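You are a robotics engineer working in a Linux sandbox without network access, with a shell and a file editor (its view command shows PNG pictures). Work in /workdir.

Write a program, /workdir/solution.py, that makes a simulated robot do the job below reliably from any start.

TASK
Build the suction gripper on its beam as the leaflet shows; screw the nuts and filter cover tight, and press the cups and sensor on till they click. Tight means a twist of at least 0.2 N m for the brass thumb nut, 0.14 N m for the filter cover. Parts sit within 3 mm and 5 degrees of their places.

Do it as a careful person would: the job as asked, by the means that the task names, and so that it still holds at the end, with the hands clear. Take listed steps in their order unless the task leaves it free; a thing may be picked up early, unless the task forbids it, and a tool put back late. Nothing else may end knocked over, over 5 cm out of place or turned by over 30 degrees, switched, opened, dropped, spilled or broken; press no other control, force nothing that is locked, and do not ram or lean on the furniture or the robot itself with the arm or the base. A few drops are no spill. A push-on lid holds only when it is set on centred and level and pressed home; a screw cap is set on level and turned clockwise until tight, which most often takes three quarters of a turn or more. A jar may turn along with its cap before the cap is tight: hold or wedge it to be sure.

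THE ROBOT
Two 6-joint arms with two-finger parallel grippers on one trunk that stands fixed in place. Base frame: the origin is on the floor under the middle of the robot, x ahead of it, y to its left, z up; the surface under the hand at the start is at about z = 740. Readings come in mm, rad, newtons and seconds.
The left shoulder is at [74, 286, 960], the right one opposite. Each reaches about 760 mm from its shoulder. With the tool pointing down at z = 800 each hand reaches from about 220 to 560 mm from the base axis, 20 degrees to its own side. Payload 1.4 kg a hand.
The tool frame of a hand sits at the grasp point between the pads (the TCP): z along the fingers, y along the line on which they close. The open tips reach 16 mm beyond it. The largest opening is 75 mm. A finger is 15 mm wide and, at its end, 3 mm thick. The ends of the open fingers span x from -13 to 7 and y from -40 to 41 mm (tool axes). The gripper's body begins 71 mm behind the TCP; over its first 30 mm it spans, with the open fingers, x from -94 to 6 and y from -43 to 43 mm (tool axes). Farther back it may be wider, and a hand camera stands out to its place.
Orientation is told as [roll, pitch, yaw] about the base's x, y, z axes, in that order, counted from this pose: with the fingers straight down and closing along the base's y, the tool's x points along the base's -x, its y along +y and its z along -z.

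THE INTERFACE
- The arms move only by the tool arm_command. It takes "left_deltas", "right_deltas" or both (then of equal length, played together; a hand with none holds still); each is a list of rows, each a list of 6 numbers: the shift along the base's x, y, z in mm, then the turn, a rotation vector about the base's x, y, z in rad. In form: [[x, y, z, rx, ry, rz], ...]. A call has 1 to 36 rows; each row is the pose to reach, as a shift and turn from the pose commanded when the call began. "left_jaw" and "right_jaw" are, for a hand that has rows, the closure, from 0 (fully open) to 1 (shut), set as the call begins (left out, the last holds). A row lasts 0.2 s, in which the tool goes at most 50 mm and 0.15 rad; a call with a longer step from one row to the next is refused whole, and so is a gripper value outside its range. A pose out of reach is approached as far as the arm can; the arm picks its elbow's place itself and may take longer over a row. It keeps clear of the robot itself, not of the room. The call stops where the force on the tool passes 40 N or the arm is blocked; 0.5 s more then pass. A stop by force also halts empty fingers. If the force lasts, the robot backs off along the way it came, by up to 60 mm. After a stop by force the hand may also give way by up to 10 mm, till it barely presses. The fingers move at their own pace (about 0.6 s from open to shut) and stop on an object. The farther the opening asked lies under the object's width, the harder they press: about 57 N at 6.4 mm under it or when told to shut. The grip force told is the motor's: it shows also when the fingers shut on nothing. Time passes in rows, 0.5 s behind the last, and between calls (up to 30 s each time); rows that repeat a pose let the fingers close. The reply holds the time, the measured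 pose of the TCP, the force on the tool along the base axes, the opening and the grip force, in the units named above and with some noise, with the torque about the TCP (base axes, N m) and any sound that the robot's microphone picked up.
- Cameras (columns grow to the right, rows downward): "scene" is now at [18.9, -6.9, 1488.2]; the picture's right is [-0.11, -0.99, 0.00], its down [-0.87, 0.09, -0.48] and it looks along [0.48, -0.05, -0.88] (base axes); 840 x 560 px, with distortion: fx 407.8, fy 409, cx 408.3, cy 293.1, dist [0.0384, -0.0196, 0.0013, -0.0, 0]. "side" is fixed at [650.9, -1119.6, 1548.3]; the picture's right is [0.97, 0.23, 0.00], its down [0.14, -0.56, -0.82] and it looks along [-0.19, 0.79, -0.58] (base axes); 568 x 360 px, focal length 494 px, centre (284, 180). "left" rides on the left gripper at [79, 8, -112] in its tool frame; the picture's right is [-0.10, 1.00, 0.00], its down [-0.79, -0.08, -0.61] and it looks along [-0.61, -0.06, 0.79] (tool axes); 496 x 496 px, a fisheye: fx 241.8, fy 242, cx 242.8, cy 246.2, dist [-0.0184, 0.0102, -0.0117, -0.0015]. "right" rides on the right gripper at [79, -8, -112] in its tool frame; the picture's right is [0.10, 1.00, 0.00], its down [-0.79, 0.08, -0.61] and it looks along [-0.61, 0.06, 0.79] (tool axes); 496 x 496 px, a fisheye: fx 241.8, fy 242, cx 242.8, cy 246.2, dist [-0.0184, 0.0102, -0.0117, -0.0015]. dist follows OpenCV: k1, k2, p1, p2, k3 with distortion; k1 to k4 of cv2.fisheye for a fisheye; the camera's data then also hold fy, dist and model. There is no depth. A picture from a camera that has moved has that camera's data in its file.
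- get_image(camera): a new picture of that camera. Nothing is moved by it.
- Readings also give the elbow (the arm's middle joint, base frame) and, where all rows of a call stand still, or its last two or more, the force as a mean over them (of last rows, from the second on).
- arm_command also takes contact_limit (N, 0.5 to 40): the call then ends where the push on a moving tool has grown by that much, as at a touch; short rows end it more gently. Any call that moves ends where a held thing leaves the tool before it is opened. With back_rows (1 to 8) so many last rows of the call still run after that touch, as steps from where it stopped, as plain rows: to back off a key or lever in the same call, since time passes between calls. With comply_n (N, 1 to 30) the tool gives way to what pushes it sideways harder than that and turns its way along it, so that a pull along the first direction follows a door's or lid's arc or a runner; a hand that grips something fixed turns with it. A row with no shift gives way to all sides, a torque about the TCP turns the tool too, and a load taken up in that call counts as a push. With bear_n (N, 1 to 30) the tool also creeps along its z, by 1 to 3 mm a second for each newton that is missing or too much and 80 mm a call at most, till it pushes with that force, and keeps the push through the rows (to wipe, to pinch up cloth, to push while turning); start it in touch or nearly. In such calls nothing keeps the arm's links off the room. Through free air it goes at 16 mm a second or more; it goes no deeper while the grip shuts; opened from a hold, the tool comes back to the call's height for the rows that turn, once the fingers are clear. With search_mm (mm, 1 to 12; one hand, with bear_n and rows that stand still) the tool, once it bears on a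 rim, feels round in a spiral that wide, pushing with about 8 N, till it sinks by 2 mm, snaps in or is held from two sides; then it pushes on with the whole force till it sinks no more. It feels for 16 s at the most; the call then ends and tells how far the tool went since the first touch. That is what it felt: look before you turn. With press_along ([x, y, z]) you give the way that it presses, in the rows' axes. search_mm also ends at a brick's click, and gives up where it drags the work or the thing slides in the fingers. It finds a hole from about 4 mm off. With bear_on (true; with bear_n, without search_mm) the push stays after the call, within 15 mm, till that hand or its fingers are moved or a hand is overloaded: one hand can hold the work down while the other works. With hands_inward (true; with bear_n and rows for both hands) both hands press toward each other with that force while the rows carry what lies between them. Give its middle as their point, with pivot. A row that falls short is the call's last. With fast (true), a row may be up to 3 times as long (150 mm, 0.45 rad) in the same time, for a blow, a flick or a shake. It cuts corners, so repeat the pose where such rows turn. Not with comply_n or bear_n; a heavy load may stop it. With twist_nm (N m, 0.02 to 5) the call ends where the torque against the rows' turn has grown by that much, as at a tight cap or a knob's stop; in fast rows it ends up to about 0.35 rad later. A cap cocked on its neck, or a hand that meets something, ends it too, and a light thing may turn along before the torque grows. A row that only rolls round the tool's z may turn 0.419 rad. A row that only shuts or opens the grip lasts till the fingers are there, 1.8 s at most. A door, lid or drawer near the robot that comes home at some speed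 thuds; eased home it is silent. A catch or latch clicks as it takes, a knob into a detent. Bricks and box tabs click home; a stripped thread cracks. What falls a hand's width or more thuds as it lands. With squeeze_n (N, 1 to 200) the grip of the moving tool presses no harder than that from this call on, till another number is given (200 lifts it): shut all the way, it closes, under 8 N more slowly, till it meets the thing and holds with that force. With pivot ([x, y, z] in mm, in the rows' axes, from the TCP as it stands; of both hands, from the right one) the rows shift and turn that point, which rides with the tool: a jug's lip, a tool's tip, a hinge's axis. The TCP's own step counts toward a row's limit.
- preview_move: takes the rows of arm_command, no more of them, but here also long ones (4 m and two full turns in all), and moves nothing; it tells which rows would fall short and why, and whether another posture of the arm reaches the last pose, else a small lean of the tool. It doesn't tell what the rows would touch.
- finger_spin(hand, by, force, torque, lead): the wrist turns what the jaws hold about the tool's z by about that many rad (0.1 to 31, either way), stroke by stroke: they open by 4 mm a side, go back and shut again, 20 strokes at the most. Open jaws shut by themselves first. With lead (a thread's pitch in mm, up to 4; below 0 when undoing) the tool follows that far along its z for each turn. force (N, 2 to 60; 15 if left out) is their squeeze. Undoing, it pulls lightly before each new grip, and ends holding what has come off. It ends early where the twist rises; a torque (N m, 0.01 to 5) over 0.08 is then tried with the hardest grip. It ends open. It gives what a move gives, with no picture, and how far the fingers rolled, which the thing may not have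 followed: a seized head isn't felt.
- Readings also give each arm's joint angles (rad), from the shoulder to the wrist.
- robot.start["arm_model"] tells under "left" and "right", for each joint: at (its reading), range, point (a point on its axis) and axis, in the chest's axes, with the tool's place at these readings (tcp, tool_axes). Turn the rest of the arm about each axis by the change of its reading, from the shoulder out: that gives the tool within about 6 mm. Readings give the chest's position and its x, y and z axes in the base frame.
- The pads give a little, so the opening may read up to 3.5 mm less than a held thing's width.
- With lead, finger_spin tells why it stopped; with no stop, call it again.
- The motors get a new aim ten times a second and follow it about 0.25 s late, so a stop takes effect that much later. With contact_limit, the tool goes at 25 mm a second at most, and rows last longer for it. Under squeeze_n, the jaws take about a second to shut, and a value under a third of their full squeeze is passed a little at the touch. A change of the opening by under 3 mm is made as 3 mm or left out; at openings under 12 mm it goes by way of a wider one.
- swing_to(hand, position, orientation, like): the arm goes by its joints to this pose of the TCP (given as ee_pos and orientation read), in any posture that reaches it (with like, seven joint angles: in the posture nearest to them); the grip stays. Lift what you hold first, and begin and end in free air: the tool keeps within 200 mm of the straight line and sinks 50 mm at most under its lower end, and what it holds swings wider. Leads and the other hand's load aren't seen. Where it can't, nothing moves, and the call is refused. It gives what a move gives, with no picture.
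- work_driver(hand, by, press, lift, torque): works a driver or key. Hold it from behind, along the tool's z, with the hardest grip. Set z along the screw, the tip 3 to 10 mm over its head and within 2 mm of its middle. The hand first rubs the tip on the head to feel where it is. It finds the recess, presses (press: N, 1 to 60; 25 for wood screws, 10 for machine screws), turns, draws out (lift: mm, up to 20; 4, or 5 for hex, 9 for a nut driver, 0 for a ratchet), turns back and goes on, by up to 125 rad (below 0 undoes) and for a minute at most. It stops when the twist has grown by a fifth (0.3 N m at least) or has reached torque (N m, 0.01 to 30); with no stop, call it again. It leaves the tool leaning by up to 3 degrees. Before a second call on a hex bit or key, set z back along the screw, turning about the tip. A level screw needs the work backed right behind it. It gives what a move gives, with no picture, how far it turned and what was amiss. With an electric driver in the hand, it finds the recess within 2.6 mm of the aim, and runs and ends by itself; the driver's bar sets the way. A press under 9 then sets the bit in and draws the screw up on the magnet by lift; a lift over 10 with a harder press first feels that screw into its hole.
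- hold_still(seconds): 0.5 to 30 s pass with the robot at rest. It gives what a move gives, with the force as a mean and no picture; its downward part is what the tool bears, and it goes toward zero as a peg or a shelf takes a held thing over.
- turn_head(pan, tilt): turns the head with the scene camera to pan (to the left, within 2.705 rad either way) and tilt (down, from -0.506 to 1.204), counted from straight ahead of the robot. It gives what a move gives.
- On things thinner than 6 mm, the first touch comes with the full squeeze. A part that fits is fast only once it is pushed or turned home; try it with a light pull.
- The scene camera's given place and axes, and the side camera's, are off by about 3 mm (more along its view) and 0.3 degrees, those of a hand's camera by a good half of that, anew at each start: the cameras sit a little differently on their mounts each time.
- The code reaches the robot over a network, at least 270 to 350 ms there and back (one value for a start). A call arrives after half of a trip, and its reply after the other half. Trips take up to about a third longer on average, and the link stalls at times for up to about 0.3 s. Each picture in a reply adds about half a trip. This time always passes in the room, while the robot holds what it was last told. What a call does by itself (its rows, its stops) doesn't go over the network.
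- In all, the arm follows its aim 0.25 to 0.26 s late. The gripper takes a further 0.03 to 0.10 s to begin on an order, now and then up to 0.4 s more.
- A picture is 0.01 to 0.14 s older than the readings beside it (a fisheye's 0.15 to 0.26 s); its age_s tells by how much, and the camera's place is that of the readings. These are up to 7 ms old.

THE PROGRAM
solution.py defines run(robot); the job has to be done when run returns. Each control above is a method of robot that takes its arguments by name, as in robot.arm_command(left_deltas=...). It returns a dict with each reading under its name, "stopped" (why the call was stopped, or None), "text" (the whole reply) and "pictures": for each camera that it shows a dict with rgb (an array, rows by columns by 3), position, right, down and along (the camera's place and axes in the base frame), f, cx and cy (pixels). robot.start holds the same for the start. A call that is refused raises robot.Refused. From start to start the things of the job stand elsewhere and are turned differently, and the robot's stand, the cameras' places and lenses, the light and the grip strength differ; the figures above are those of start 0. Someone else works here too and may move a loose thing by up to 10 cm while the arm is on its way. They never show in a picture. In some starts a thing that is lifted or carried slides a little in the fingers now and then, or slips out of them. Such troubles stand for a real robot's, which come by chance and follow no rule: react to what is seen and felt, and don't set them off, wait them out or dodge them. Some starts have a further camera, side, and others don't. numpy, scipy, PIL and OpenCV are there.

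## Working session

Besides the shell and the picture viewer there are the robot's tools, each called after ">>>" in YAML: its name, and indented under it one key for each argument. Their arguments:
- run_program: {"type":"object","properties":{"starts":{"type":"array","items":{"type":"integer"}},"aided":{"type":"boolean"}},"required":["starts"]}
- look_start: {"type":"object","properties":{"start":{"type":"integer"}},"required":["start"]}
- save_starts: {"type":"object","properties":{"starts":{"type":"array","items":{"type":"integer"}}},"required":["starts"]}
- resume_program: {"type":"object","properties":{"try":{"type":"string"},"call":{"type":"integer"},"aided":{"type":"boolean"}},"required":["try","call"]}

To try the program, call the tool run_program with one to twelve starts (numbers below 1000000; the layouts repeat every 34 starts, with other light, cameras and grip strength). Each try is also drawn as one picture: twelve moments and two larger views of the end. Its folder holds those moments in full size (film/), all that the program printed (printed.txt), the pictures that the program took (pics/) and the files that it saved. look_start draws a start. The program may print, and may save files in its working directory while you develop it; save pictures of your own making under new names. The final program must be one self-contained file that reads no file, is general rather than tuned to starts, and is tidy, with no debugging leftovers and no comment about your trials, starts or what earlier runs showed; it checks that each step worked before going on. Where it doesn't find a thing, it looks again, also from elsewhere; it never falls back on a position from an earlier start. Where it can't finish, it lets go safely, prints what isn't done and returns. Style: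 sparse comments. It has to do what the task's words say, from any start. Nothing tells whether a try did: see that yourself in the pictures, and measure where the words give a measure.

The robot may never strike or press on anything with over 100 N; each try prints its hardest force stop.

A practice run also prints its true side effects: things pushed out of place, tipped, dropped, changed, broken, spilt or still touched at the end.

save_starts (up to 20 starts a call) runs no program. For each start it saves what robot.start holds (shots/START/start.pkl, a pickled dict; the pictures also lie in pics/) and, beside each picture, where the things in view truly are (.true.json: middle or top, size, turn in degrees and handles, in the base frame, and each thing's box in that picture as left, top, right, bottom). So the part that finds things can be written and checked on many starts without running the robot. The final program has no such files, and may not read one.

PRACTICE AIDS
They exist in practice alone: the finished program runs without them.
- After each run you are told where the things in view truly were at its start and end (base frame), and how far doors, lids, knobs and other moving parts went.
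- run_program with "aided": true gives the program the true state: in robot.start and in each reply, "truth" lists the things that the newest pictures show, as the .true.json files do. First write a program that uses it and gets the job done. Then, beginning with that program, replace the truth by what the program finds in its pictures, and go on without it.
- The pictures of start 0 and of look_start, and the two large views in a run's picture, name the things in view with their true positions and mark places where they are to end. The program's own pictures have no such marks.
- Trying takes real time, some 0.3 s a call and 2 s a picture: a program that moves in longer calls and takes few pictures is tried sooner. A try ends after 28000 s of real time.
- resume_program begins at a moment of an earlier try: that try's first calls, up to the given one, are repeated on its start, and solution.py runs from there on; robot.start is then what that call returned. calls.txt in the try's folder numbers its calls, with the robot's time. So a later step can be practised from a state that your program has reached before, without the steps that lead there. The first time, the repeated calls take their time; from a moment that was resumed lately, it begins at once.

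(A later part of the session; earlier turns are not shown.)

```bash
cd /workdir; cat src/30_arm.py
```

```text
# ---------------------------------------------------------------- an arm

FLEX = np.array([0, 1.2, -2.0, 10.0, 0, 0]) * 1e-3          # rad per N m, between reading and link
BACKLASH = np.array([3.3, 1.7, 0.3, 1.4, 3.3, 2.5]) * 1e-3
INWARD = rad(70)                                            # the trunk stops the first joint soon after
STIFFNESS = np.array([80.0, 80.0, 80.0, 10.0, 10.0, 10.0])  # N m per rad
# What is learnt of an arm: joint offsets, their local drift, its base's shift against the beam, its camera's turn.
ERROR_SPREAD = np.r_[rad([1.7, 1.0, 1.0, 2.8, 1.6, 3.6]), np.array([1.5, 2, 2, 3, 2.5, 2.5]) * 1e-3, 6, 6, 1.5, [0.003] * 3]
LEAD_SPREAD = np.array([3.0, 4.0, 5.0, 8.0, 7.0, 6.0]) * 1e-3
PULSE_GAIN = np.array([0.6, 0.7, 0.6, 0.45, 0.45, 0.5])
PULSE_NOISE = np.array([1.5, 3.0, 4.0, 2.0, 1.5, 2.0]) * 1e-3

# Outline of the open right gripper as its camera sees it: segments in tool axes.
GRIPPER_OUTLINE = np.array([
    [11.4, 56.2, -57.3, 10.1, 42.6, -20.8], [9.7, 41.3, -15.8, 7.9, 38.7, 8.7], [-4.4, 36.5, 13.6, -43.9, 36.3, -43.2],
    [4.7, 37.4, 14.7, -1.1, 37.5, 15.3], [-21.2, 51.8, -69.5, 15.2, 52.4, -69.0], [9.7, -44.0, -20.6, 12.0, -55.9, -55.2],
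    [7.6, -39.5, 8.6, 9.3, -42.7, -15.9], [-35.1, -36.9, -32.9, -1.3, -35.8, 9.4], [11.9, -56.1, -58.0, 12.9, -55.4, -73.3],
    [2.2, 18.7, -72.2, 1.2, -0.8, -71.8], [9.3, -6.3, -66.0, 9.3, -24.2, -66.0], [-4.6, -2.0, -67.4, -4.6, -1.7, -60.4],
]).reshape(-1, 2, 3)

# A finger from its inner face outward: (z, x from, x to, thickness).
FINGER = np.array([(16, -3, 7, 2), (8, -8, 8, 3), (-20, -28, 10, 6.5), (-48, -47, 11.5, 15), (-58, -75, 12, 19),
                   (-72, -94, 13, 19)], float)


def gripper_hulls(opening):
    """Convex pieces of the gripper, in tool axes."""
    hulls = [corners((13, -94), (-46, 46), (-65, -100)), corners((-10, -75), (-32, 32), (-100, -200))]
    for s in (-1, 1):
        rings = [corners((x0, x1), s * (opening / 2 + np.array([0, thick])), [z]) for z, x0, x1, thick in FINGER]
        hulls += [np.vstack(pair) for pair in zip(rings, rings[1:])]
    return hulls


def nominal_mount(side):
    along = unit([-0.6117, 0.0594 * side, 0.7888])
    right = np.array([0.0976 * side, 0.9952, 0])
    right = unit(right - along * (along @ right))
    return pose(np.c_[right, np.cross(along, right), along], [78.5, -7.8 * side, -112.3])


def blend(A, B, t, turn=None):
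    """Pose between A and B; a tool that closes level keeps doing so."""
    turn = wrap(yaw_of(B) - yaw_of(A)) if turn is None else turn
    rest = logm((rz(turn) @ A[:3, :3]).T @ B[:3, :3])
    return pose(rz(turn * t) @ A[:3, :3] @ expm(rest * t), A[:3, 3] * (1 - t) + B[:3, 3] * t)


class Arm:
    """Moves one arm by its true pose, working against the friction of each joint."""

    def __init__(self, robot, name):
        self.robot, self.name = robot, name
        self.errors, self.doubt = np.zeros(18), np.diag(ERROR_SPREAD**2)
        self.play, self.seat = np.zeros(6), nominal_mount(SIDE[name])
        self.lead_trim, self.pulse_trim = np.zeros((2, 6)), np.zeros((2, 6))
        self.travel = np.zeros(6)
        self.q = self.joints(robot.start)
        self.take(robot.start)
        self.lead_doubt = np.diag(np.r_[np.zeros(6), LEAD_SPREAD, LEAD_SPREAD]**2)
        self.reset_aim(0.5)

    def reset_aim(self, spread, strain=0.0):
        """Takes the measured pose for the commanded one, with so many mm of doubt."""
        self.aim = forward(self.name, self.q + strain)
        self.lead_doubt[:6], self.lead_doubt[:, :6] = 0, 0
        self.lead_doubt[:6, :6] = np.diag(spread * np.repeat([1, 0.004], 3))**2

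    def joints(self, reply):
        return np.delete(reply[self.name + "_joint angles"], 2)

    def take(self, reply):
        q = self.joints(reply)
        self.play = np.clip(self.play + (q - self.q) / BACKLASH, -1, 1)
        self.travel += abs(q - self.q)
        self.q, self.reply = q, reply
        self.opening = reply[self.name + "_opening"]
        self.force = np.array(reply.get(self.name + "_mean force", reply[self.name + "_contact_force"]))
        self.load = jacobian(self.name, q).T @ np.r_[1e-3 * self.force, reply[self.name + "_torque"]]

    @property
    def offset(self):
        return self.errors[:6] + self.errors[6:12]

    @property
    def base(self):
        return self.errors[12:15]

    @property
    def mount(self):
        return self.seat @ pose(expm(self.errors[15:]))

    @property
    def link_angles(self):
        return self.q + self.offset + FLEX * gravity(self.name, self.q) - BACKLASH * self.play

    @property
    def tool(self):
        return shifted(forward(self.name, self.link_angles), self.base)

    def jacobian(self, point):
        return jacobian(self.name, self.link_angles, point - self.base)

    def reading_for(self, T):
        q = inverse(self.name, shifted(T, -self.base))
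        return q - self.offset - FLEX * gravity(self.name, q)

    def slack(self, T):
        """How far the nearest joint is from its limit at these poses."""
        q = inverse(self.name, shifted(T, -self.base))
        limits = np.minimum(q - self.offset - Q_MIN, Q_MAX - q + self.offset).min(-1)
        return np.minimum(limits, np.minimum(q[..., 2] - Q_MIN[2], 2.5 * (INWARD - q[..., 0])))

    def friction(self, q):
        """Half width of each joint's dead band, and the command offset at its middle."""
        load = gravity(self.name, q)
        band = np.array([6.5, 10, 5, 22, 18, 14]) + np.array([0, 2.3, 2.7, 8, 8, 8]) * abs(load)
        return band * 1e-3, -np.array([0, 0.5, 0.8, 4, 4, 4]) * load * 1e-3

    def send(self, commands, opening=None, **options):
        """Plays joint commands, one a row."""
        poses = []
        for q in commands:
            T, before = forward(self.name, np.clip(q, Q_MIN + 0.005, Q_MAX - 0.005)), poses[-1] if poses else self.aim
            step = gap(before, T)
            n = int(max(norm(step[:3]) / 49, norm(step[3:]) / 0.145) / (3 if options.get("fast") else 1)) + 1
            poses += [twist(step * (k + 1) / n, before[:3, 3]) @ before for k in range(n)]
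        if opening is not None:
            options[self.name + "_jaw"] = float(np.clip(1 - opening / 75, 0, 1))
        for i in range(0, len(poses), 36):
            rows = [gap(self.aim, T).tolist() for T in poses[i:i + 36]]
            reply = self.robot.arm_command(**{self.name + "_deltas": rows}, **options)
            self.take(reply)
            if reply["stopped"]:
                self.reset_aim(4.0)
                break
            if any("out of reach" in key for key in reply):
                self.reset_aim(6.0, -self.load / STIFFNESS)
                raise Trouble(f"the {self.name} arm fell short")
            self.aim = poses[i:i + 36][-1]
        return reply

    def rest_command(self):
        return self.q + self.friction(self.q)[1]

    def commands_for(self, poses):
        """Commands that lead each joint by its friction, the readings they should give and the ways they end in."""
        commands, way, last = [], np.zeros(6), self.q - BACKLASH * self.play
        for T in poses:
            q = self.reading_for(T)
            way = np.clip(way + (q - last) / 0.002, -1, 1)
            band, sag = self.friction(q)
            lead = band + np.where(way > 0, *self.lead_trim)
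            commands.append(q + sag + way * (lead + BACKLASH))
            last = q
        return commands, last + way * BACKLASH, way

    def route(self, targets, speed):
        """Poses a row apart through the targets, easing in and out."""
        poses = [self.tool] + list(targets)
        steps = [gap(a, b) for a, b in zip(poses, poses[1:])]
        knots = np.cumsum([0] + [max(norm(s[:3]), 330 * norm(s[3:]), 1e-3) for s in steps])
        n = int(knots[-1] / (0.2 * speed) * 1.3) + 2
        t = np.arange(1, n + 1) / n
        places = np.interp((t - 0.3 * np.sin(2 * np.pi * t) / (2 * np.pi)) * knots[-1], knots, np.arange(len(knots)))
        spans = np.minimum(places.astype(int), len(steps) - 1)
        return [blend(poses[k], poses[k + 1], u - k) for k, u in zip(spans, places)]

    def glide(self, *targets, speed=200, opening=None, free=True):
        before = self.q
        commands, goal, way = self.commands_for(self.route(targets, speed))
        reply = self.send(commands + commands[-1:] * 2 + [goal + self.friction(goal)[1]], opening)
        if reply["stopped"]:
            raise Trouble(f"the {self.name} arm was stopped: {reply['stopped']}")
        if free:
            self.learn(goal, way * (abs(goal - before) > 0.02) * (abs(way) > 0.9))

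    def learn(self, goal, way):
        """Kalman update of the commanded pose and the leads from where the moved joints came to rest."""
        R, moved = self.aim[:3, :3], way != 0
        turn = np.eye(6)
        turn[3:, 3:] = R
        H = np.c_[np.linalg.solve(jacobian(self.name, self.q), turn), np.diag(way > 0) * -1, np.diag(way < 0)][moved]
        P = self.lead_doubt + np.diag(np.r_[np.zeros(6), LEAD_SPREAD, LEAD_SPREAD] * 0.15)**2
        S = H @ P @ H.T + np.diag(LEAD_SPREAD[moved] * 0.5)**2
        limit = 3 * np.sqrt(np.diag(S))
        K = P @ H.T @ np.linalg.inv(S)
        x, self.lead_doubt = K @ np.clip((self.q - goal)[moved], -limit, limit), P - K @ H @ P
        self.aim = pose(R @ expm(x[3:6]), self.aim[:3, 3] + x[:3])
        self.lead_trim = self.lead_trim + x[6:].reshape(2, 6)

    def nudge(self, step):
        """Moves joints by a few mrad with one short pulse of the command."""
        way, before = np.sign(step), self.q
        step = step + BACKLASH * (way - self.play) * abs(way)
        band, sag = self.friction(before)
        kick = way * (1.55 * band + np.where(way > 0, *self.pulse_trim)) + step / PULSE_GAIN
        rest = before + sag
        self.send([rest, rest + kick, rest], fast=True)
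        learn = 0.6 * np.clip((step - self.q + before) * way, -0.006, 0.006) / PULSE_GAIN
        self.pulse_trim = np.clip(self.pulse_trim + learn * np.array([way > 0, way < 0]), -0.02, 0.03)

    def settle(self, target, tolerance=(1.0, 1.0, 1.0, 0.02), point=(0, 0, 0), tries=6):
        """Brings a point of the tool within the tolerance (x, y, z, turn) of where the target pose has it."""
        weight = 1 / np.r_[tolerance[:3], [tolerance[3]] * 3]
        here = pose(None, point)
        for attempt in range(tries + 1):
            error = gap(self.tool @ here, target @ here) * weight
            if abs(error).max() < 1 or attempt == tries:
                return abs(error).max()
            J = self.jacobian(apply(self.tool, point)) * weight[:, None]
            plans = []
            for use in map(np.array, itertools.product((0, 1), repeat=6)):
                step = np.linalg.solve((J * use).T @ (J * use) + np.eye(6) * 0.03**-2, (J * use).T @ error)
                noise = (PULSE_NOISE + 0.15 * abs(step)) * use
                plans.append((norm(error - J @ step)**2 + 0.4 * norm(J * noise)**2, step * use))
            cost, step = min(plans, key=lambda plan: plan[0])
            if cost > norm(error)**2 - 0.3:
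                return abs(error).max()
            if abs(step).max() > 0.025:
                self.glide(target, speed=60)
            else:
                self.nudge(step)

    def grip(self, opening, rows=3, **options):
        self.send([self.rest_command()] * rows, opening, **options)

    def bearing_down(self, commands, point, force):
        """The commands with a downward push at a point added."""
        wrench = np.r_[0, 0, -1e-3 * force, 0, 0, 0]
        return [q + jacobian(self.name, q + self.offset, point - self.base).T @ wrench / STIFFNESS for q in commands]

    def dip_commands(self, point, depth):
        """Commands that lower a point by the shoulder alone, which keeps it from straying sideways."""
        band, sag = self.friction(self.q)
        lead, drop = band[1] + self.lead_trim[0, 1], depth / -self.jacobian(point)[2, 1]
        return [self.q + sag + np.eye(6)[1] * (lead + drop * k / 3) for k in (1, 2, 3, 3)]

    def twirl(self, target, point, depth, force, angles):
        """Sets a point down and turns to and fro about it under a light push, so that a hole finds its pin."""
        path = np.concatenate([np.linspace(a, b, int(abs(b - a) / 0.1) + 2)[1:] for a, b in zip((0, *angles), angles)])
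        commands = self.bearing_down(self.commands_for([turned(target, a, point) for a in path])[0], point, force)
        self.send(self.dip_commands(point, depth) + commands + commands[-1:], fast=True)

    def push(self, target, point, force):
        commands = self.commands_for(self.route([target], 30))[0]
        commands = [self.bearing_down([q], point, force * (k + 1) / len(commands))[0] for k, q in enumerate(commands)]
        self.send(commands + commands[-1:] * 2)

    def stroke(self, start, centre, angle, opening, wait, force=0.0, **options):
        """Sets the fingers, waits so many rows for them and turns about the vertical through the centre."""
        n = int(abs(angle) / 0.13) + 2
        t = np.arange(1, n + 1) / n
        t = t - 0.2 * np.sin(2 * np.pi * t) / (2 * np.pi)
        commands, goal, _ = self.commands_for([turned(start, angle * u, centre) for u in t])
        commands = self.bearing_down(commands, centre, force)
        rows = [self.rest_command()] * wait + commands + commands[-1:] + [goal + self.friction(goal)[1]]
        return self.send(rows, opening, fast=True, **options)

    def twist_about(self, point):
        """The torque on the tool about the vertical through a point, N m."""
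        return self.reply[self.name + "_torque"][2] + 1e-3 * np.cross(self.tool[:3, 3] - point, self.force)[2]

    def picture(self):
        keep = np.ones(18)
        keep[6:12] = np.exp(-self.travel.sum() / 1.5 - 0.15 * np.minimum(self.travel / 0.005, 1))
        self.errors, self.travel = self.errors * keep, np.zeros(6)
        self.doubt = self.doubt * np.outer(keep, keep) + np.diag(ERROR_SPREAD**2 * (1 - keep**2))
        view = View(self.robot.get_image(camera=self.name)["pictures"][self.name], self.tool @ self.mount)
        for hull in gripper_hulls(self.opening):
            view.hide(apply(self.tool, hull))
        return view

    def sensitivity(self, view):
        """How the arm's errors move things in its picture, and the spread of that twist about the camera."""
        G = np.zeros((6, 18))
        G[:, :6] = G[:, 6:12] = -self.jacobian(view.eye)
        G[:3, 12:15], G[3:, 15:] = -np.eye(3), -view.C[:3, :3]
        return G, G @ self.doubt @ G.T + np.diag([0.3] * 3 + [0.0007] * 3)**2

    def doubt_at(self, view, point):
        """Covariance of where a point appears in a view, from the arm's errors."""
        A = np.c_[np.eye(3), np.cross(np.eye(3), point - view.eye).T]
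        return A @ self.sensitivity(view)[1] @ A.T

    def unsettle(self, share):
        self.doubt = self.doubt + np.diag(share * ERROR_SPREAD)**2

    def correct(self, view, G, S, fit):
        self.errors = self.errors + self.doubt @ G.T @ np.linalg.solve(S, fit.x)
        view.C = self.tool @ self.mount

    def calibrate(self, view, marks, others):
        """Kalman update of the arm's errors from the marks in its picture. Returns the fit's score."""
        G, S = self.sensitivity(view)
        if np.sqrt(np.diag(S)[3:].max()) > 0.012:
            best, random = Fit(np.zeros(6), view.eye), np.random.default_rng(0)
            for k in range(50):
                start = random.multivariate_normal(np.zeros(6), S) * (k > 0)
                fit = view.fit(marks, others, S, (16, 12, 8, 6, 4, 3, 2, 2), view.eye, start)
                best = fit if fit.score * fit.count > best.score * best.count else best
                if best.score > (0.75 if k < 8 else 0.62):
                    break
            if best.score < 0.5 or best.count < 150:
                return 0.0
            self.correct(view, G, S, best)
            G, S = self.sensitivity(view)
        fit = view.fit(marks, others, S, (6, 4, 3, 2, 2), view.eye)
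        if fit.score < 0.45 or fit.count < 80:
            return 0.0
        self.correct(view, G, S, fit)
        W, PG = np.linalg.inv(S), self.doubt @ G.T
        self.doubt = self.doubt - PG @ (W - W @ np.linalg.solve(fit.info + W, W)) @ PG.T
        self.doubt = (self.doubt + self.doubt.T) / 2
        return fit.score

    def seat_camera(self, view):
        """Finds how the camera sits on its mount from the outline of the open fingers."""
        side, t = SIDE[self.name], np.linspace(0, 1, 10)[:, None]
        ends = GRIPPER_OUTLINE * [1, side, 1]
        P = (ends[:, :1] * (1 - t) + ends[:, 1:] * t).reshape(-1, 3)
        G = np.repeat(unit(ends[:, 1] - ends[:, 0]), 10, 0) * side
        sigma, x = np.array([2.0] * 3 + [0.003] * 3), np.zeros(6)

        def seat(x):
            return nominal_mount(side) @ pose(expm(x[3:]), x[:3])

        for reach in (10, 7, 4, 3, 2, 2):
            uv, n = view.lens.across(inv(seat(x)), P, G)
            offset, quality = match(view.image, uv, n, np.full((len(P), 3), 1 / 240), reach)
            J = np.stack([((view.lens.project(apply(inv(seat(x + e)), P)) - uv) * n).sum(1) / e.sum()
                          for e in np.diag(sigma * 1e-3)], 1)
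            dx = np.zeros(6)
            for _ in range(4):
                w = quality / (1 + ((offset - J @ dx) / max(0.3 * reach, 0.5))**2)**2
                dx = np.linalg.solve((J.T * w) @ J + np.diag(sigma**-2), (J.T * w) @ offset - x / sigma**2)
            x = x + dx
        return np.mean((quality > 0) & (abs(offset - J @ dx) < 0.7)), seat(x)


def find_beam(view):
    """Searches a picture from a fixed camera for the beam. Returns the score and the body."""
    P, G, gauges, weight = view.outline(*(lambda b: (b, [b]))(Body(BEAM, pose(None, (540, 0, TABLE)))))
    keep = np.random.default_rng(0).random(len(P)) < weight * 500 / max(weight.sum(), 1)
    P, G, gauges = P[keep] - (540, 0, TABLE), G[keep], gauges[keep]
    if len(P) < 50:
        return 0.0, None
    image, ys, guesses = cv2.GaussianBlur(view.image, (0, 0), 1.0), np.arange(-120, 121, 6), []
    for yaw, x in itertools.product(rad([-4, -2, 0, 2, 4]), range(380, 720, 3)):
        n = view.lens.across(inv(view.C) @ pose(rz(yaw), (x, 0, TABLE)), P, G)[1]
        uv = view.project(P @ rz(yaw).T + np.c_[0 * ys + x, ys, 0 * ys + TABLE][:, None])
        merit = np.clip(((sample(image, uv + 2 * n) - sample(image, uv - 2 * n)) * gauges).sum(2), -0.3, 0.7).mean(1)
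        guesses.append((merit.max(), x, ys[merit.argmax()], yaw))
    found = []
    for _, x, y, yaw in sorted(guesses)[-4:]:
        beam = Body(BEAM, pose(rz(yaw), (x, y, TABLE)))
        fit = view.fit([beam], [], [10, 10, 3, 0.004, 0.004, 0.02], (4, 3, 2, 2, 2))
        T = fit.D @ beam.T
        found.append((fit.score, Body(BEAM, pose(rz(yaw_of(T)), (T[0, 3], T[1, 3], TABLE)))))
    return max(found, key=lambda f: f[0])
```

```bash
cd /workdir; cat src/40_world.py
```

```text
# ---------------------------------------------------------------- the table

CELL = 2.5
GRID = np.stack(np.meshgrid(np.arange(100, 1020, CELL), np.arange(-620, 620, CELL), indexing="ij"), -1)
PLATFORM = 160, 865     # front edge and top of the platform that carries the arms
OTHER, WOOD, GREY, GOLD, RED, BLUE = range(6)
KINDS_BY_TINT = {BLUE: ["cross arm"], GOLD: ["nut", "sensor"], RED: ["cup"], GREY: ["cover", "filter"]}
TILTS = {"nut": (45, 90, 135), "cup": (80,), "filter": (90,), "cover": (90,)}


def cells(X):
    ij = np.clip(np.round((X[..., :2] - GRID[0, 0]) / CELL).astype(int), 0, np.array(GRID.shape[:2]) - 1)
    return ij[..., 0], ij[..., 1]


def disc(radius):
    n = int(radius / CELL + 0.5)
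    return (np.hypot(*np.mgrid[-n:n + 1, -n:n + 1]) * CELL <= radius + 0.5).astype(np.uint8)


def tint_of(colour):
    r, g, b = np.moveaxis(colour, -1, 0)
    rules = [(r > 1.6 * g + 4, RED), (b > 1.5 * r + 6, BLUE), ((g > 1.6 * b + 4) & (r > g), GOLD),
             (b > 0.84 * r, GREY), (g > 70, WOOD)]
    return np.select(*zip(*rules), OTHER).astype(np.uint8)


class Level:
    """What some views show at each cell of a level, apart from the bodies already known."""

    def __init__(self, views, height, area, known, top):
        self.views, self.area = views, area
        self.points = np.c_[GRID[area], np.full(area.sum(), TABLE + height)]
        self.tints, self.greens, self.weights = [], [], []
        for view in views:
            uv = np.zeros(GRID.shape)
            uv[area] = view.project(self.points)
            colour = sample(view.image, uv)[area]
            self.tints.append(tint_of(colour))
            self.greens.append(colour[:, 1].copy())
            D = self.points - view.eye
            far, ground = norm(D, axis=1), self.points - D * (height - 1) / D[:, 2:]
            self.weights.append(view.shows(self.points) * np.minimum(280 / far, 1.4)**3 * (far < 560) * top[cells(ground)])
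        self.doubt = 0.02 + 0.12 * sum(self.weights)
        self.explain(known)

    def explain(self, bodies):
        for view, tints, greens, weights in zip(self.views, self.tints, self.greens, self.weights):
            k = np.flatnonzero(weights)
            D = self.points[k] - view.eye
            depth, colour, who = cast(bodies, view.eye, unit(D))
            k, far, depth, colour = (a[who != -1] for a in (k, norm(D, axis=1), depth, colour))
            alike = (tints[k] != GREY) | ((greens[k] > 0.58 * colour[:, 1]) & (greens[k] < 1.25 * colour[:, 1]))
            weights[k[(depth < far) | ((tint_of(colour) == tints[k]) & alike)]] = 0

    def share(self, tint):
        votes = np.zeros(self.area.shape, np.float32)
        votes[self.area] = sum(w * (t == tint) for t, w in zip(self.tints, self.weights)) / (sum(self.weights) + self.doubt)
        return votes


def find_rectangle(votes, width, length, yaws, rim=8):
    """The rectangle that stands out best from its rim: how well, and its pose on the table."""
    n = int((np.hypot(width, length) / 2 + rim) / CELL) + 1
    spots, best = np.moveaxis(np.mgrid[-n:n + 1, -n:n + 1], 0, -1) * CELL, (-1, None)
    for yaw in yaws:
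        out = (abs(spots @ rz(yaw)[:2, :2]) - [width / 2, length / 2]).max(-1)
        inner = np.clip(0.5 - out / CELL, 0, 1)
        ring = np.clip(0.5 - (out - rim) / CELL, 0, 1) - inner
        merit = cv2.filter2D(votes, -1, inner / inner.sum() - 0.7 * ring / ring.sum(), borderType=cv2.BORDER_CONSTANT)
        ij = np.unravel_index(merit.argmax(), merit.shape)
        if merit[ij] > best[0]:
            best = merit[ij], pose(rz(yaw), (*GRID[ij], TABLE))
    return best


def draw(heights, body):
    """Raises a height map to the top of each of the body's solids."""
    for solid in body.shape.solids:
        X = apply(body.T, solid.hull)
        lo, hi = cells(X.min(0) - CELL), cells(X.max(0) + CELL)
        patch = heights[lo[0]:hi[0] + 1, lo[1]:hi[1] + 1]
        outline = cv2.convexHull(np.round((X[:, :2] - GRID[lo])[:, ::-1] / CELL * 16).astype(np.int32))
        inside = cv2.fillConvexPoly(np.zeros(patch.shape, np.uint8), outline, 1, shift=4) > 0
        patch[inside] = np.maximum(patch[inside], X[:, 2].max())


class World:
    def __init__(self, beam):
        self.beam, self.seats = beam, seats_on(beam)
        self.plates, self.leaflet, self.loose = [], [], []
        self.top, self.wall = np.ones(GRID.shape[:2], bool), np.inf

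    @property
    def fitted(self):
        return [seat for seat in self.seats if seat.filled]

    def bodies(self, *without):
        return [b for b in [self.beam] + self.plates + self.leaflet + self.loose + self.fitted if b not in without]

    def around(self, body, reach=150):
        return [b for b in self.bodies(body) if norm(b.centre - body.centre) < b.shape.radius + body.shape.radius + reach]

    def missing(self, kind):
        return max(NEEDED[kind] - sum(p.kind == kind for p in self.loose + self.fitted), 0)

    def ground(self):
        """Heights of the table, the robot's own platform and the leaflet."""
        heights = np.where(GRID[..., 0] < PLATFORM[0], PLATFORM[1], TABLE).astype(np.float32)
        for body in self.leaflet:
            foot = (GRID - body.p[:2]) @ rz(yaw_of(body.T))[:2, :2]
            under = (foot[..., 0] > -3) & (abs(foot[..., 1]) < body.shape.hull[:, 1].max() + 3)
            heights[under] += np.minimum((foot[under, 0] + 3) * np.tan(LEAFLET_SLOPE), 270)
        return heights

    def map_table(self, views):
        """Finds the table's top, the leaflet and the plates."""
        everywhere = np.ones(GRID.shape[:2], bool)
        level = Level(views, 1, everywhere, [self.beam], everywhere)
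        wood, grey = level.share(WOOD), level.share(GREY)
        _, labels, stats, _ = cv2.connectedComponentsWithStats(cv2.erode((wood > 0.5).astype(np.uint8), disc(4)))
        outline = cv2.findNonZero((labels == 1 + stats[1:, cv2.CC_STAT_AREA].argmax()).astype(np.uint8))
        self.top = cv2.dilate(cv2.fillConvexPoly(np.zeros(wood.shape, np.uint8), cv2.convexHull(outline), 1), disc(4)) > 0
        self.wall = GRID[self.top][:, 1].max()
        foot = np.minimum(np.roll(grey, -2, 0), np.roll(wood, 3, 0)) * (abs(GRID[..., 0] - self.beam.p[0] - 150) < 120)
        merit, T = find_rectangle(foot, 8, 420, rad(np.arange(-20, 20.1, 0.5)))
        note('leaflet',merit,T[:3,3])
        self.leaflet = [Body(LEAFLET, T @ pose(ry(-LEAFLET_SLOPE), (-4, 0, 0)))] if merit > 0.25 else []
        votes, self.plates = Level(views, PLATE_TOP, self.top, [self.beam] + self.leaflet, self.top).share(GREY), []
        for shape in PLATES:
            merit, T = find_rectangle(votes, *np.ptp(shape.hull, axis=0)[:2], rad(np.arange(0, 180, 3)))
            if merit > 0.5:
                plate = Body(shape, T)
                locate(self.best_views(views, plate.centre, 4), plate, self.bodies(), [2, 2, 0.01, 1e-4, 1e-4, 0.03], (4, 3, 2))
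                self.plates.append(plate)
                footprint = np.zeros_like(votes)
                draw(footprint, plate)
                votes[footprint > 0] = 0

    def best_views(self, views, point, count, without=None):
        """The nearest views with a free sight of the point, from different sides."""
        ring = point + corners((-12, 12), (-12, 12), (0, 8))
        known, ranked, chosen = self.bodies(without), [], []
        for view in views:
            far = norm(ring - view.eye, axis=1)
            clear = view.shows(ring) & (cast(known, view.eye, unit(ring - view.eye))[0] > far - 10)
            if clear.mean() > 0.6:
                ranked.append((clear.mean()**2 / far.mean(), view))
        while ranked and len(chosen) < count:
            ranked.sort(key=lambda r: r[0])
            chosen.append(ranked.pop()[1])
            way = unit(chosen[-1].eye - point)
            ranked = [(w * min(1, 0.55 + 0.6 * norm(unit(v.eye - point) - way)), v) for w, v in ranked]
        return chosen

    def resting(self, kind, R, xy):
        """A part turned by R with its middle over xy, on the table or on a plate."""
        shape = SHAPES[kind]
        on_plate = any(p.shape.distance(apply(inv(p.T), [[*xy, TABLE + 4]]))[0] < 0 for p in self.plates)
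        z = TABLE + PLATE_TOP * on_plate - (shape.hull @ R[2]).min()
        return Part(kind, pose(R, (*(xy - R[:2] @ shape.centre), z)))

    def guesses(self, kind, xy, yaw, usual):
        """Ways in which a part may rest, each with the spread of its fit."""
        flat, turning, free = [5, 5, 0.01, 1e-4, 1e-4, 1e-4], [5, 5, 0.01, 1e-4, 1e-4, 0.2], [5, 5, 2, 0.15, 0.15, 0.25]
        ways = [rz(a) for a in np.arange(12) * np.pi / 6]
        if kind == "cross arm":
            turns = [(rz(yaw), turning)] if usual else [(rz(yaw) @ ry(rad(a)), free) for a in (90, -90, 110, -110)]
        elif kind == "sensor":
            faces = (ry(np.pi / 2), np.eye(3)) if usual else (rx(np.pi / 2), rx(np.pi))
            turns = [(R @ face, turning) for face in faces for R in ways[:6 if abs(face[2, 2]) > 0.5 else 12]]
        elif usual:
            turns = [(np.eye(3), flat)]
        else:
            turns = [(R @ ry(rad(a)), free) for a in TILTS[kind] for R in ways] + [(rx(np.pi), flat)] * (kind != "filter")
        return [(self.resting(kind, R, xy), spread) for R, spread in turns]

    def identify(self, views, kinds, xy, yaw=0.0, without=None):
        """The kind and pose that best explain the edges round a spot: score and part."""
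        views = self.best_views(views, np.r_[xy, TABLE + 12], 3, without)
        others = [b for b in self.bodies(without) if norm(b.centre[:2] - xy) < b.shape.radius + 150]
        best = (0.0, None)
        for usual in (True, False):
            for kind in kinds if best[0] < 0.7 else ():
                tried = [(locate(views[:1], part, others, spread, (6, 4, 3, 2)), part, spread)
                         for part, spread in self.guesses(kind, xy, yaw, usual)]
                for _, part, spread in sorted(tried, key=lambda t: -t[0])[:6]:
                    locate(views[::-1], part, others, spread, (4, 3, 2))
                    score = locate(views, part, others, np.minimum(spread, [1, 1, 1, 0.05, 0.05, 0.05]), (3, 2))
                    score -= 0.1 * (not usual) + 0.06 * max(abs(self.support_gap(part, others)) - 1.5, 0)
                    best = max(best, (score, part), key=lambda b: b[0])
        return best

    @staticmethod
    def support_gap(part, others):
        """How far a part floats over what is under and round it; below 0 where it overlaps."""
        X = apply(part.T, np.vstack([part.shape.hull, part.shape.centre]))
        return min([X[:, 2].min() - TABLE] + [b.shape.distance(apply(inv(b.T), X)).min() for b in others])

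    def search(self, views):
        """Adds the parts that the views show and that are not yet known."""
        taken = np.zeros(self.top.shape, np.float32)
        for body in self.leaflet:
            draw(taken, body)
        taken = cv2.dilate(taken, disc(6))
        draw(taken, self.beam)
        top = cv2.erode(self.top.astype(np.uint8), disc(3)) > 0
        area = top & (taken == 0) & (GRID[..., 0] < 860)
        level, found = Level(views, 12, area, self.bodies(), top), []
        for tint in KINDS_BY_TINT:
            found += self.search_level(level, tint)
        if len(views) > 1 and (self.missing("filter") or self.missing("cover")):
            found += self.search_level(Level(views, 22, area, self.bodies(), top), GREY)
        return found

    def search_level(self, level, tint):
        kinds, found = KINDS_BY_TINT[tint], []
        taken, spot = np.zeros(GRID.shape[:2], np.float32), disc(7)
        for part in self.loose:
            draw(taken, part)
        untried = (cv2.dilate(taken, disc(4)) == 0).astype(np.float32)
        for _ in range(NEEDED[kinds[0]] + 5):
            votes = level.share(tint) * untried
            dense = cv2.filter2D(votes, -1, spot / spot.sum())
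            if dense.max() < (0.4 if tint == GREY else 0.5) or (tint == GREY and not any(map(self.missing, kinds))):
                break
            if tint == BLUE:
                merit, T = find_rectangle(votes, 22, 140, rad(np.arange(0, 180, 6)))
                xy, yaw = T[:2, 3], yaw_of(T)
                if merit < 0.3:
                    break
            else:
                xy, yaw = GRID[np.unravel_index(dense.argmax(), dense.shape)], 0.0
                for _ in range(4):
                    w = (votes > 0.6 * dense.max()) * (norm(GRID - xy, axis=-1) < 24) + 1e-12
                    xy = np.tensordot(w, GRID, 2) / w.sum()
            score, part = self.identify(level.views, kinds, xy, yaw)
            note('  blob', kinds, xy, float(dense.max()), score, part and (part.kind, part.centre.round(1), round(np.degrees(tilt_of(part.T)))))
            untried[norm(GRID - xy, axis=-1) < 20] = 0
            if score + 0.4 * dense.max() > 0.62:
                self.loose.append(part)
                found.append(part)
                level.explain([part])
        return found

    def absent(self, view, part, fit):
        """Whether a view shows plainly that the part is not where it was."""
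        if fit.count < 15 or fit.score > 0.4:
            return False
        points = apply(fit.D @ part.T, part.shape.centre + 0.6 * (part.shape.edges(UP)[0] - part.shape.centre))
        points = points[view.shows(points)]
        _, colour, who = cast([part.moved(fit.D)] + self.around(part), view.eye, unit(points - view.eye))
        if (who == 0).sum() < 20:
            return False
        seen = sample(view.image, view.project(points[who == 0])[None])[0]
        agree = np.mean(tint_of(seen) == tint_of(colour[who == 0]))
        note('   absent?', part.kind, part.centre, fit.score, fit.count, agree)
        return agree < 0.5 or fit.score < 0.08

    def recheck(self, view, point, without):
        """Forgets the parts near a point that have been moved. Returns whether there were any."""
        near = [p for p in self.loose if p is not without and norm(p.centre - point) < 130 + p.shape.radius]
        spread = [2.5, 2.5, 1.0, 1e-4, 1e-4, 0.03]
        gone = [p for p in near if self.absent(view, p, view.fit([p], self.around(p), spread, (5, 3, 2), p.centre))]
        self.loose = [p for p in self.loose if p not in gone]
        return bool(gone)
```

```bash
cd /workdir; cat src/50_plan.py
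```

```text
# ---------------------------------------------------------------- planning

GRIP = np.array([1.0, 0, 8])    # tool axes: the middle of a hold
TIP = np.array([6.0, 0, 15.5])  # and where the shut fingers press
LEAN_STEP = rad(5)
LEANS, HEADINGS = np.arange(-7, 12) * LEAN_STEP, rad(np.arange(-180, 180, 7.5))
RELAY = 3.0                     # cost of setting a part down and taking it up again

# A handle closes along one of the part's axes, or on something round where the axis is None.
Handle = namedtuple("Handle", "point axis width cost lift", defaults=(0, 0))
HANDLES = {
    "cross arm": [Handle((0, y, 22), 0, 22, cost) for y, cost in ((0, 0), (-28, 2), (28, 2), (-56, 6), (56, 6))]
    + [Handle((0, y, 35), None, 10.6, 7) for y in (-NIPPLE_Y, NIPPLE_Y)],
    "nut": [Handle((0, 0, 13), None, 25.5), Handle((0, 0, 13), None, 25.5, 2, 4.5)],
    "cup": [Handle((0, 0, 13), None, 22.8), Handle((0, 0, 13), None, 22.8, 2, 5.5)],
    "filter": [Handle((0, 0, 16), None, 16), Handle((0, 0, 16), None, 16, 2, 5.5)],
    "cover": [Handle((0, 0, 24), None, 29.6)],
    "sensor": [Handle((0, 0, 20), 1, 33.8), Handle((0, 0, 20), 0, 18, 0.5)],
}
Hold = namedtuple("Hold", "arm handle opening point headings costs")
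Move = namedtuple("Move", "cost part hold heading lean seat spot end_heading end_lean", defaults=(None,) * 8)
NO_MOVE = Move(np.inf)


def cheapest(moves):
    return min(moves, key=lambda move: move.cost, default=NO_MOVE)


def lowest_index(costs):
    return np.unravel_index(costs.argmin(), costs.shape)


def grasp_pose(point, heading, lean, reach=GRIP):
    return tool_pose(point, heading, lean) @ pose(None, -reach)


def heading_and_lean(T):
    along = T[:3, 2] @ rz(yaw_of(T))
    return yaw_of(T), np.arctan2(along[0], -along[2])


@functools.lru_cache(None)
def hand_cloud(hand, opening):
    """Points on the fingers, the gripper's body, the camera and the wrist, in tool axes."""
    z = np.arange(16, -72, -3.0)
    back, front, thick = (np.interp(-z, -FINGER[:, 0], FINGER[:, k]) for k in (1, 2, 3))
    fingers = [np.c_[x, s * (opening / 2 + k * thick), z] for s in (-1, 1) for x in (back, front) for k in (0, 1)]
    tips = corners((-0.5, 2, 4.5), (-opening / 2 - 1, opening / 2 + 1), [16])
    across = np.linspace(-46, 46, 11)
    body = [corners(np.linspace(-94, 13, 12), across, [-65]), corners((-94, 13), across, (-74, -83, -92, -100))]
    camera = apply(nominal_mount(SIDE[hand]), corners((-12, -4, 4, 12), (-12, -4, 4, 12), (-22, -10, 2)))
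    wrist = WRIST + 58 * unit(corners(*[(-3, -1, 1, 3)] * 3))
    return np.vstack(fingers + [tips] + body + [camera, wrist]).astype(np.float32)


class Relief:
    """Height map of the table, widened by several margins."""

    MARGINS = (0, 2.5, 5, 7.5, 10)

    def __init__(self, world, without=None, ghosts=()):
        heights = world.ground()
        for body in world.bodies(without, *world.leaflet) + list(ghosts):
            draw(heights, body)
        self.levels, self.wall = [cv2.dilate(heights, disc(margin)) for margin in self.MARGINS], world.wall

    @staticmethod
    def place(poses, cloud):
        poses = poses.astype(np.float32)
        return cloud @ poses[:, :3, :3].transpose(0, 2, 1) + poses[:, None, :3, 3]

    def clearance(self, poses, cloud):
        """Room round the cloud at each pose; room under it counts for more than room beside it."""
        X = self.place(poses, cloud)
        (i, j), z = cells(X), X[..., 2]
        room, near = np.full(z.shape, 12.0), z - self.levels[-1][i, j] < 5
        i, j, z = i[near], j[near], z[near]
        room[near] = np.min([np.hypot(max(margin - CELL / 2, 0), 2.5 * np.maximum(z - heights[i, j], 0))
                             for margin, heights in zip(self.MARGINS, self.levels)], 0)
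        return np.minimum(room.min(1), 0.5 * (self.wall - X[..., 1].max(1)))

    def headroom(self, poses, cloud):
        X = self.place(poses, cloud)
        return (X[..., 2] - cv2.dilate(self.levels[-1], disc(10))[cells(X)]).min(1)


def lean_cost(lean):
    return ((lean - rad(18)) / rad(28))**2


def rate(arm, relief, point, headings, opening, reach=GRIP):
    """How awkward it is to have the hand at a point, for each heading and lean."""
    T = np.tile(np.eye(4), (len(headings), len(LEANS), 1, 1))
    T[..., :3, :3] = np.array([rz(h) for h in headings])[:, None] @ np.array([ry(-lean) @ DOWN for lean in LEANS])
    T[..., :3, 3] = point - T[..., :3, :3] @ reach
    slack = np.minimum(arm.slack(T), arm.slack(raised(T, 30)) + 0.06)
    room = np.zeros(slack.shape)
    room[slack > 0.12] = relief.clearance(T[slack > 0.12], hand_cloud(arm.name, round(opening)))
    turn = wrap(headings - bearing(point - shoulder(arm.name)))[:, None]
    costs = lean_cost(LEANS) + (turn / rad(75))**2 + 20 * np.maximum(0.45 - slack, 0)**2 + 0.14 * np.maximum(7.5 - room, 0)**2
    return np.where(room > 1.5, costs, np.inf)


def closings(part, handle):
    """Where the fingers take a handle, and the headings at which they close level on it."""
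    point, axis = apply(part.T, handle.point), part.T[:3, 2]
    point[2] = max(point[2], apply(part.T, part.shape.hull)[:, 2].min() + 12.5) + handle.lift
    if handle.axis is None:
        return point, HEADINGS if abs(axis[2]) > 0.97 else bearing(axis) + np.array([0, np.pi])
    across = part.T[:3, handle.axis]
    return point, bearing(across) + np.array([-0.5, 0.5] if abs(across[2]) < 0.25 else []) * np.pi


def tippings(part, heading):
    """Ways to set down a part held at this heading: lean steps to make, the tip that leaves it at rest, and the cost."""
    ahead, aside, up = part.T[:3, 2] @ rz(heading)
    if part.upright or abs(aside) > 0.3:
        return [(0, 0.0, 0.0)]
    ways = []
    for rest in (0, np.pi / 2, -np.pi / 2):
        tip = wrap(np.arctan2(ahead, up) - rest)
        for steps in range(-len(LEANS) + 1, len(LEANS)):
            short = abs(tip - steps * LEAN_STEP)
            if short < rad(19) and abs(steps) <= abs(tip) / LEAN_STEP + 0.5:
                ways.append((steps, tip, (short / rad(14))**2))
    return ways


def stepped(costs, steps):
    """Costs over the leans, read so many steps further on."""
    k = np.arange(len(LEANS)) + steps
    return np.where((k >= 0) & (k < len(LEANS)), costs[..., k % len(LEANS)], np.inf)


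class Planner:
    """Chooses hands, holds and places for the things as they stand now."""

    def __init__(self, world, arms):
        self.world, self.arms, self.relief, self.placings = world, arms, Relief(world), {}

    def holds(self, part, relief):
        found, best = [], np.inf
        for handle, (spare, extra) in itertools.product(HANDLES[part.kind], ((16, 0), (9, 1.5))):
            point, headings = closings(part, handle)
            extra += handle.cost
            if len(headings) == 0 or (len(headings) > 2 and best < extra + 1):
                continue
            trailing = (part.centre - point)[:2] @ [np.cos(headings), np.sin(headings)] < -15
            for arm in self.arms:
                costs = rate(arm, relief, point, headings, handle.width + spare) + extra
                costs[np.ix_(trailing, LEANS > rad(31))] = np.inf
                if np.isfinite(costs.min()):
                    found.append(Hold(arm, handle, handle.width + spare, point, headings, costs))
                    best = min(best, costs.min())
        return found

    def effort(self, part, ghosts=()):
        """The cost of the easiest hold on a part."""
        return min([hold.costs.min() for hold in self.holds(part, Relief(self.world, part, ghosts))] + [np.inf])

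    def placing(self, seat, arm, handle, turn):
        """Headings and costs for holding a part at its seat, with room to turn it to and fro."""
        key = seat, arm, handle, turn
        if key not in self.placings:
            point, headings = closings(Part(seat.kind, seat.home @ pose(rz(turn))), handle)
            costs = sum(rate(arm, self.relief, point, headings + swing, handle.width + 12) for swing in (-0.22, 0.22))
            self.placings[key] = headings, costs + 3.0 * (LEANS < 0)
        return self.placings[key]

    def ease(self, seat):
        handles = [handle for handle in HANDLES[seat.kind] if handle.cost < 3]
        return min(self.placing(seat, arm, handle, 0)[1].min() + handle.cost for arm in self.arms for handle in handles)

    def direct(self, part, holds, seat):
        """The best way to carry a part to its seat in one hold."""
        moves = []
        for hold in holds if part.upright else ():
            if part.kind in ROUND:
                headings, costs = self.placing(seat, hold.arm, hold.handle, 0)
                total = hold.costs.min(0) + costs.min(0)
                k = total.argmin()
                moves.append(Move(total[k], part, hold, hold.headings[hold.costs[:, k].argmin()], LEANS[k],
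                                  seat, None, headings[costs[:, k].argmin()], LEANS[k]))
            for turn in (0, np.pi) if hold.handle.axis is not None and hold.handle.cost < 3 else ():
                headings, costs = self.placing(seat, hold.arm, hold.handle, turn)
                i, k = lowest_index(hold.costs + costs)
                moves.append(Move(hold.costs[i, k] + costs[i, k], part, hold, hold.headings[i], LEANS[k],
                                  seat, None, headings[i], LEANS[k]))
        return cheapest(moves)

    def ghosts(self, kind, bars=None):
        """What will stand on the beam, or on some of its cross arms, by the last part of a kind."""
        order = list(NEEDED)
        return [seat for seat in self.world.seats if not seat.filled and order.index(seat.kind) <= order.index(kind)
                and (bars is None or any(abs(seat.p[1] - bar.p[1]) < 20 for bar in bars))]

    def spots(self, without):
        """Free places on the table, and a map of the room round each cell."""
        taken = np.zeros(GRID.shape[:2], np.float32)
        for body in self.world.bodies(without) + self.ghosts("sensor"):
            draw(taken, body)
        room = cv2.distanceTransform(((taken == 0) & self.world.top).astype(np.uint8), cv2.DIST_L2, 5) * CELL
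        reach = np.array([norm(GRID - shoulder(hand)[:2], axis=-1) for hand in SIDE])
        merit = np.where((room > 27) & (reach.min(0) < 620), np.minimum(room, 50) - 0.04 * abs(reach - 470).mean(0), -99)
        found = []
        while merit.max() > -99 and len(found) < 22:
            found.append(GRID[lowest_index(-merit)])
            merit[norm(GRID - found[-1], axis=-1) < 50] = -99
        return found, room

    def onward(self, part, relief, seats):
        """What it will cost to bring a part to one of the seats from where it would then rest."""
        holds, ease = self.holds(part, relief), min(map(self.ease, seats))
        costs = [hold.costs.min() + 3 * RELAY + ease for hold in holds] + [np.inf]
        if part.upright:
            return min([c - RELAY for c in costs] + [self.direct(part, holds, seat).cost for seat in seats])
        for hold in holds:
            for heading, row in zip(hold.headings, hold.costs) if len(hold.headings) == 2 else ():
                costs += [(row + stepped(lean_cost(LEANS), steps)).min() + cost + RELAY + ease
                          for steps, tip, cost in tippings(part, heading)
                          if (ry(-tip) @ rz(-heading) @ part.T[:3, 2])[2] > 0.9]
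        return min(costs)

    def puts(self, part, holds, spots):
        """Ways to set a part down elsewhere: the move, the part at rest there, and a key for its like."""
        relief, headings, tables = Relief(self.world, part), HEADINGS[::2], {}
        for hold in holds:
            spins = part.kind in ROUND and len(hold.headings) > 2
            for i in [None] if spins else np.argsort(hold.costs.min(1))[:2]:
                rows = hold.costs.argmin(0) if spins else np.full(len(LEANS), i)
                pick, heading = hold.costs[rows, np.arange(len(LEANS))], hold.headings[rows[0]]
                local = pose(rz(-heading)) @ shifted(part.T, -hold.point)
                for steps, tip, extra in tippings(part, heading):
                    if not np.isfinite((pick + stepped(0 * LEANS, steps)).min()):
                        continue
                    tipped = pose(ry(-steps * LEAN_STEP)) @ local
                    height = round(0.5 - apply(tipped, part.shape.hull)[:, 2].min() / 2) * 2 - 1
                    rest = ry(-tip) @ local[:3, :3]
                    plain = part.kind in ROUND and rest[2, 2] > 0.9
                    for n, spot in enumerate(spots):
                        key = hold.arm, n, height, hold.opening
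                        if key not in tables:
                            tables[key] = rate(hold.arm, relief, np.r_[spot, TABLE + height], headings, hold.opening)
                        total = pick + stepped(tables[key], steps) + extra + RELAY
                        for j in [lowest_index(total)[0]] if plain else np.flatnonzero(np.isfinite(total.min(1))):
                            k, R = total[j].argmin(), rz(headings[j])
                            move = Move(total[j, k], part, hold, hold.headings[rows[k]], LEANS[k],
                                        None, spot, headings[j], LEANS[k] + steps * LEAN_STEP)
                            xy = spot + R[:2] @ apply(tipped, part.shape.centre)
                            yield move, R @ rest, xy, (n, plain or tuple(np.round(5 * R @ rest)[:, 1:].flat))

    def relocation(self, part, holds, seats, in_the_way=False):
        """The best way to set a part down where it is easier to take to one of the seats."""
        later, (spots, room) = Relief(self.world, part, self.ghosts(part.kind)), self.spots(None if in_the_way else part)
        outline, ease = part.shape.edges(UP)[0], min(map(self.ease, seats))
        best, known, staying = NO_MOVE, {}, self.onward(part, later, seats)
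        for move, R, xy, key in sorted(self.puts(part, holds, spots), key=lambda put: put[0].cost):
            if move.cost + ease >= best.cost:
                break
            if move.cost + ease + (RELAY + 2) * (R[2, 2] < 0.9) >= best.cost:
                continue
            if key not in known:
                there = self.world.resting(part.kind, R, xy)
                free = room[cells(apply(there.T, outline))].min()
                known[key] = self.onward(there, later, seats) + (max(36 - free, 0) / 14)**2 if free > 10 else np.inf
            if known[key] < staying - 1 or in_the_way:
                best = cheapest([best, move._replace(cost=move.cost + known[key])])
        return best

    def open_seats(self, kind):
        return [seat for seat in self.world.seats if seat.kind == kind and not seat.filled]

    def clearing(self, part):
        return self.relocation(part, self.holds(part, Relief(self.world, part)), self.open_seats(part.kind), True)

    def unloading(self, arm, part, handle):
        """The best way to set down a part that is in the hand."""
        heading, lean = heading_and_lean(arm.tool)
        costs = np.where(abs(LEANS - lean) == abs(LEANS - lean).min(), 0, np.inf)[None]
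        hold = Hold(arm, handle, handle.width + 14, apply(arm.tool, GRIP), np.array([heading]), costs)
        return self.relocation(part, [hold], self.open_seats(part.kind), True)

    def next_move(self, kind):
        parts, seats = [part for part in self.world.loose if part.kind == kind], self.open_seats(kind)
        holds = [self.holds(part, Relief(self.world, part)) for part in parts]
        effort = np.array([min([hold.costs.min() for hold in ways] + [200]) for ways in holds])
        direct = [[self.direct(part, ways, seat) for seat in seats] for part, ways in zip(parts, holds)]
        relayed = effort[:, None] + RELAY + np.minimum([self.ease(seat) for seat in seats], 200)
        costs = np.minimum([[move.cost for move in row] for row in direct], relayed + 1.5)
        due = np.array([seat.p[0] > max(other.p[0] for other in seats) - 50 for seat in seats])
        urge = np.zeros(len(parts))
        if kind == "cross arm":
            urge = np.minimum([self.effort(part, self.ghosts(kind)) for part in parts], effort + 20) - effort
        pairs = [(i, j) for i, j in zip(*linear_sum_assignment(costs * (1 + 0.2 * due)))]
        for i, j in sorted(pairs, key=lambda p: (not due[p[1]], costs[p] - urge[p[0]])):
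            move = direct[i][j]
            if move.cost > relayed[i, j] + 0.5:
                move = cheapest([move, self.relocation(parts[i], holds[i], [seats[j]])])
            if np.isfinite(move.cost):
                return self.rescue(move) or move
        return cheapest(self.clearing(other) for part in parts for other in self.world.loose
                        if other is not part and norm(other.centre - part.centre) < other.shape.radius + 50)

    def rescue(self, move):
        """A move for a part that this cross arm and what goes on it would shut in."""
        if move.seat is None or move.part.kind != "cross arm":
            return None
        bars = [seat for seat in self.world.fitted if seat.kind == "cross arm"] + [move.seat]
        for part in sorted(self.world.loose, key=lambda part: part.p[0]):
            if part is not move.part and part.centre[0] > self.world.beam.p[0] - 150:
                later = self.effort(part, self.ghosts(part.kind, bars))
                if later > 4 and later > self.effort(part) + 1.5:
                    clearing = self.clearing(part)
                    if np.isfinite(clearing.cost):
                        return clearing
        return None

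    def stance(self, point, opening, reach=GRIP, without=None):
        """The best hand for a point, with its heading and lean."""
        relief = Relief(self.world, without)
        tables = [rate(arm, relief, point, HEADINGS, opening, reach) for arm in self.arms]
        n, i, k = lowest_index(np.array(tables))
        if not np.isfinite(tables[n][i, k]):
            raise Trouble("no hand reaches there")
        return self.arms[n], HEADINGS[i], LEANS[k]

    def sweep(self, seat, opening):
        """The best hand and lean for screwing a part, and the headings between which it turns."""
        relief, point, best = Relief(self.world, seat), apply(seat.home, HANDLES[seat.kind][0].point), (np.inf,)
        for arm in self.arms:
            costs = rate(arm, relief, point, HEADINGS, opening) + 3.0 * (LEANS < 0)
            for steps in range(3, 17):
                window = np.array([np.roll(costs, -n, 0) for n in range(steps + 1)])
                total = window.max(0) + window.mean(0) + 3 * (16 / steps - 1)
                i, k = lowest_index(total)
                if total[i, k] < best[0]:
                    best = total[i, k], arm, LEANS[k], HEADINGS[i] + steps * rad(7.5), HEADINGS[i]
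        if not np.isfinite(best[0]):
            raise Trouble(f"no room to turn the {seat.kind}")
        return best[1:]
```

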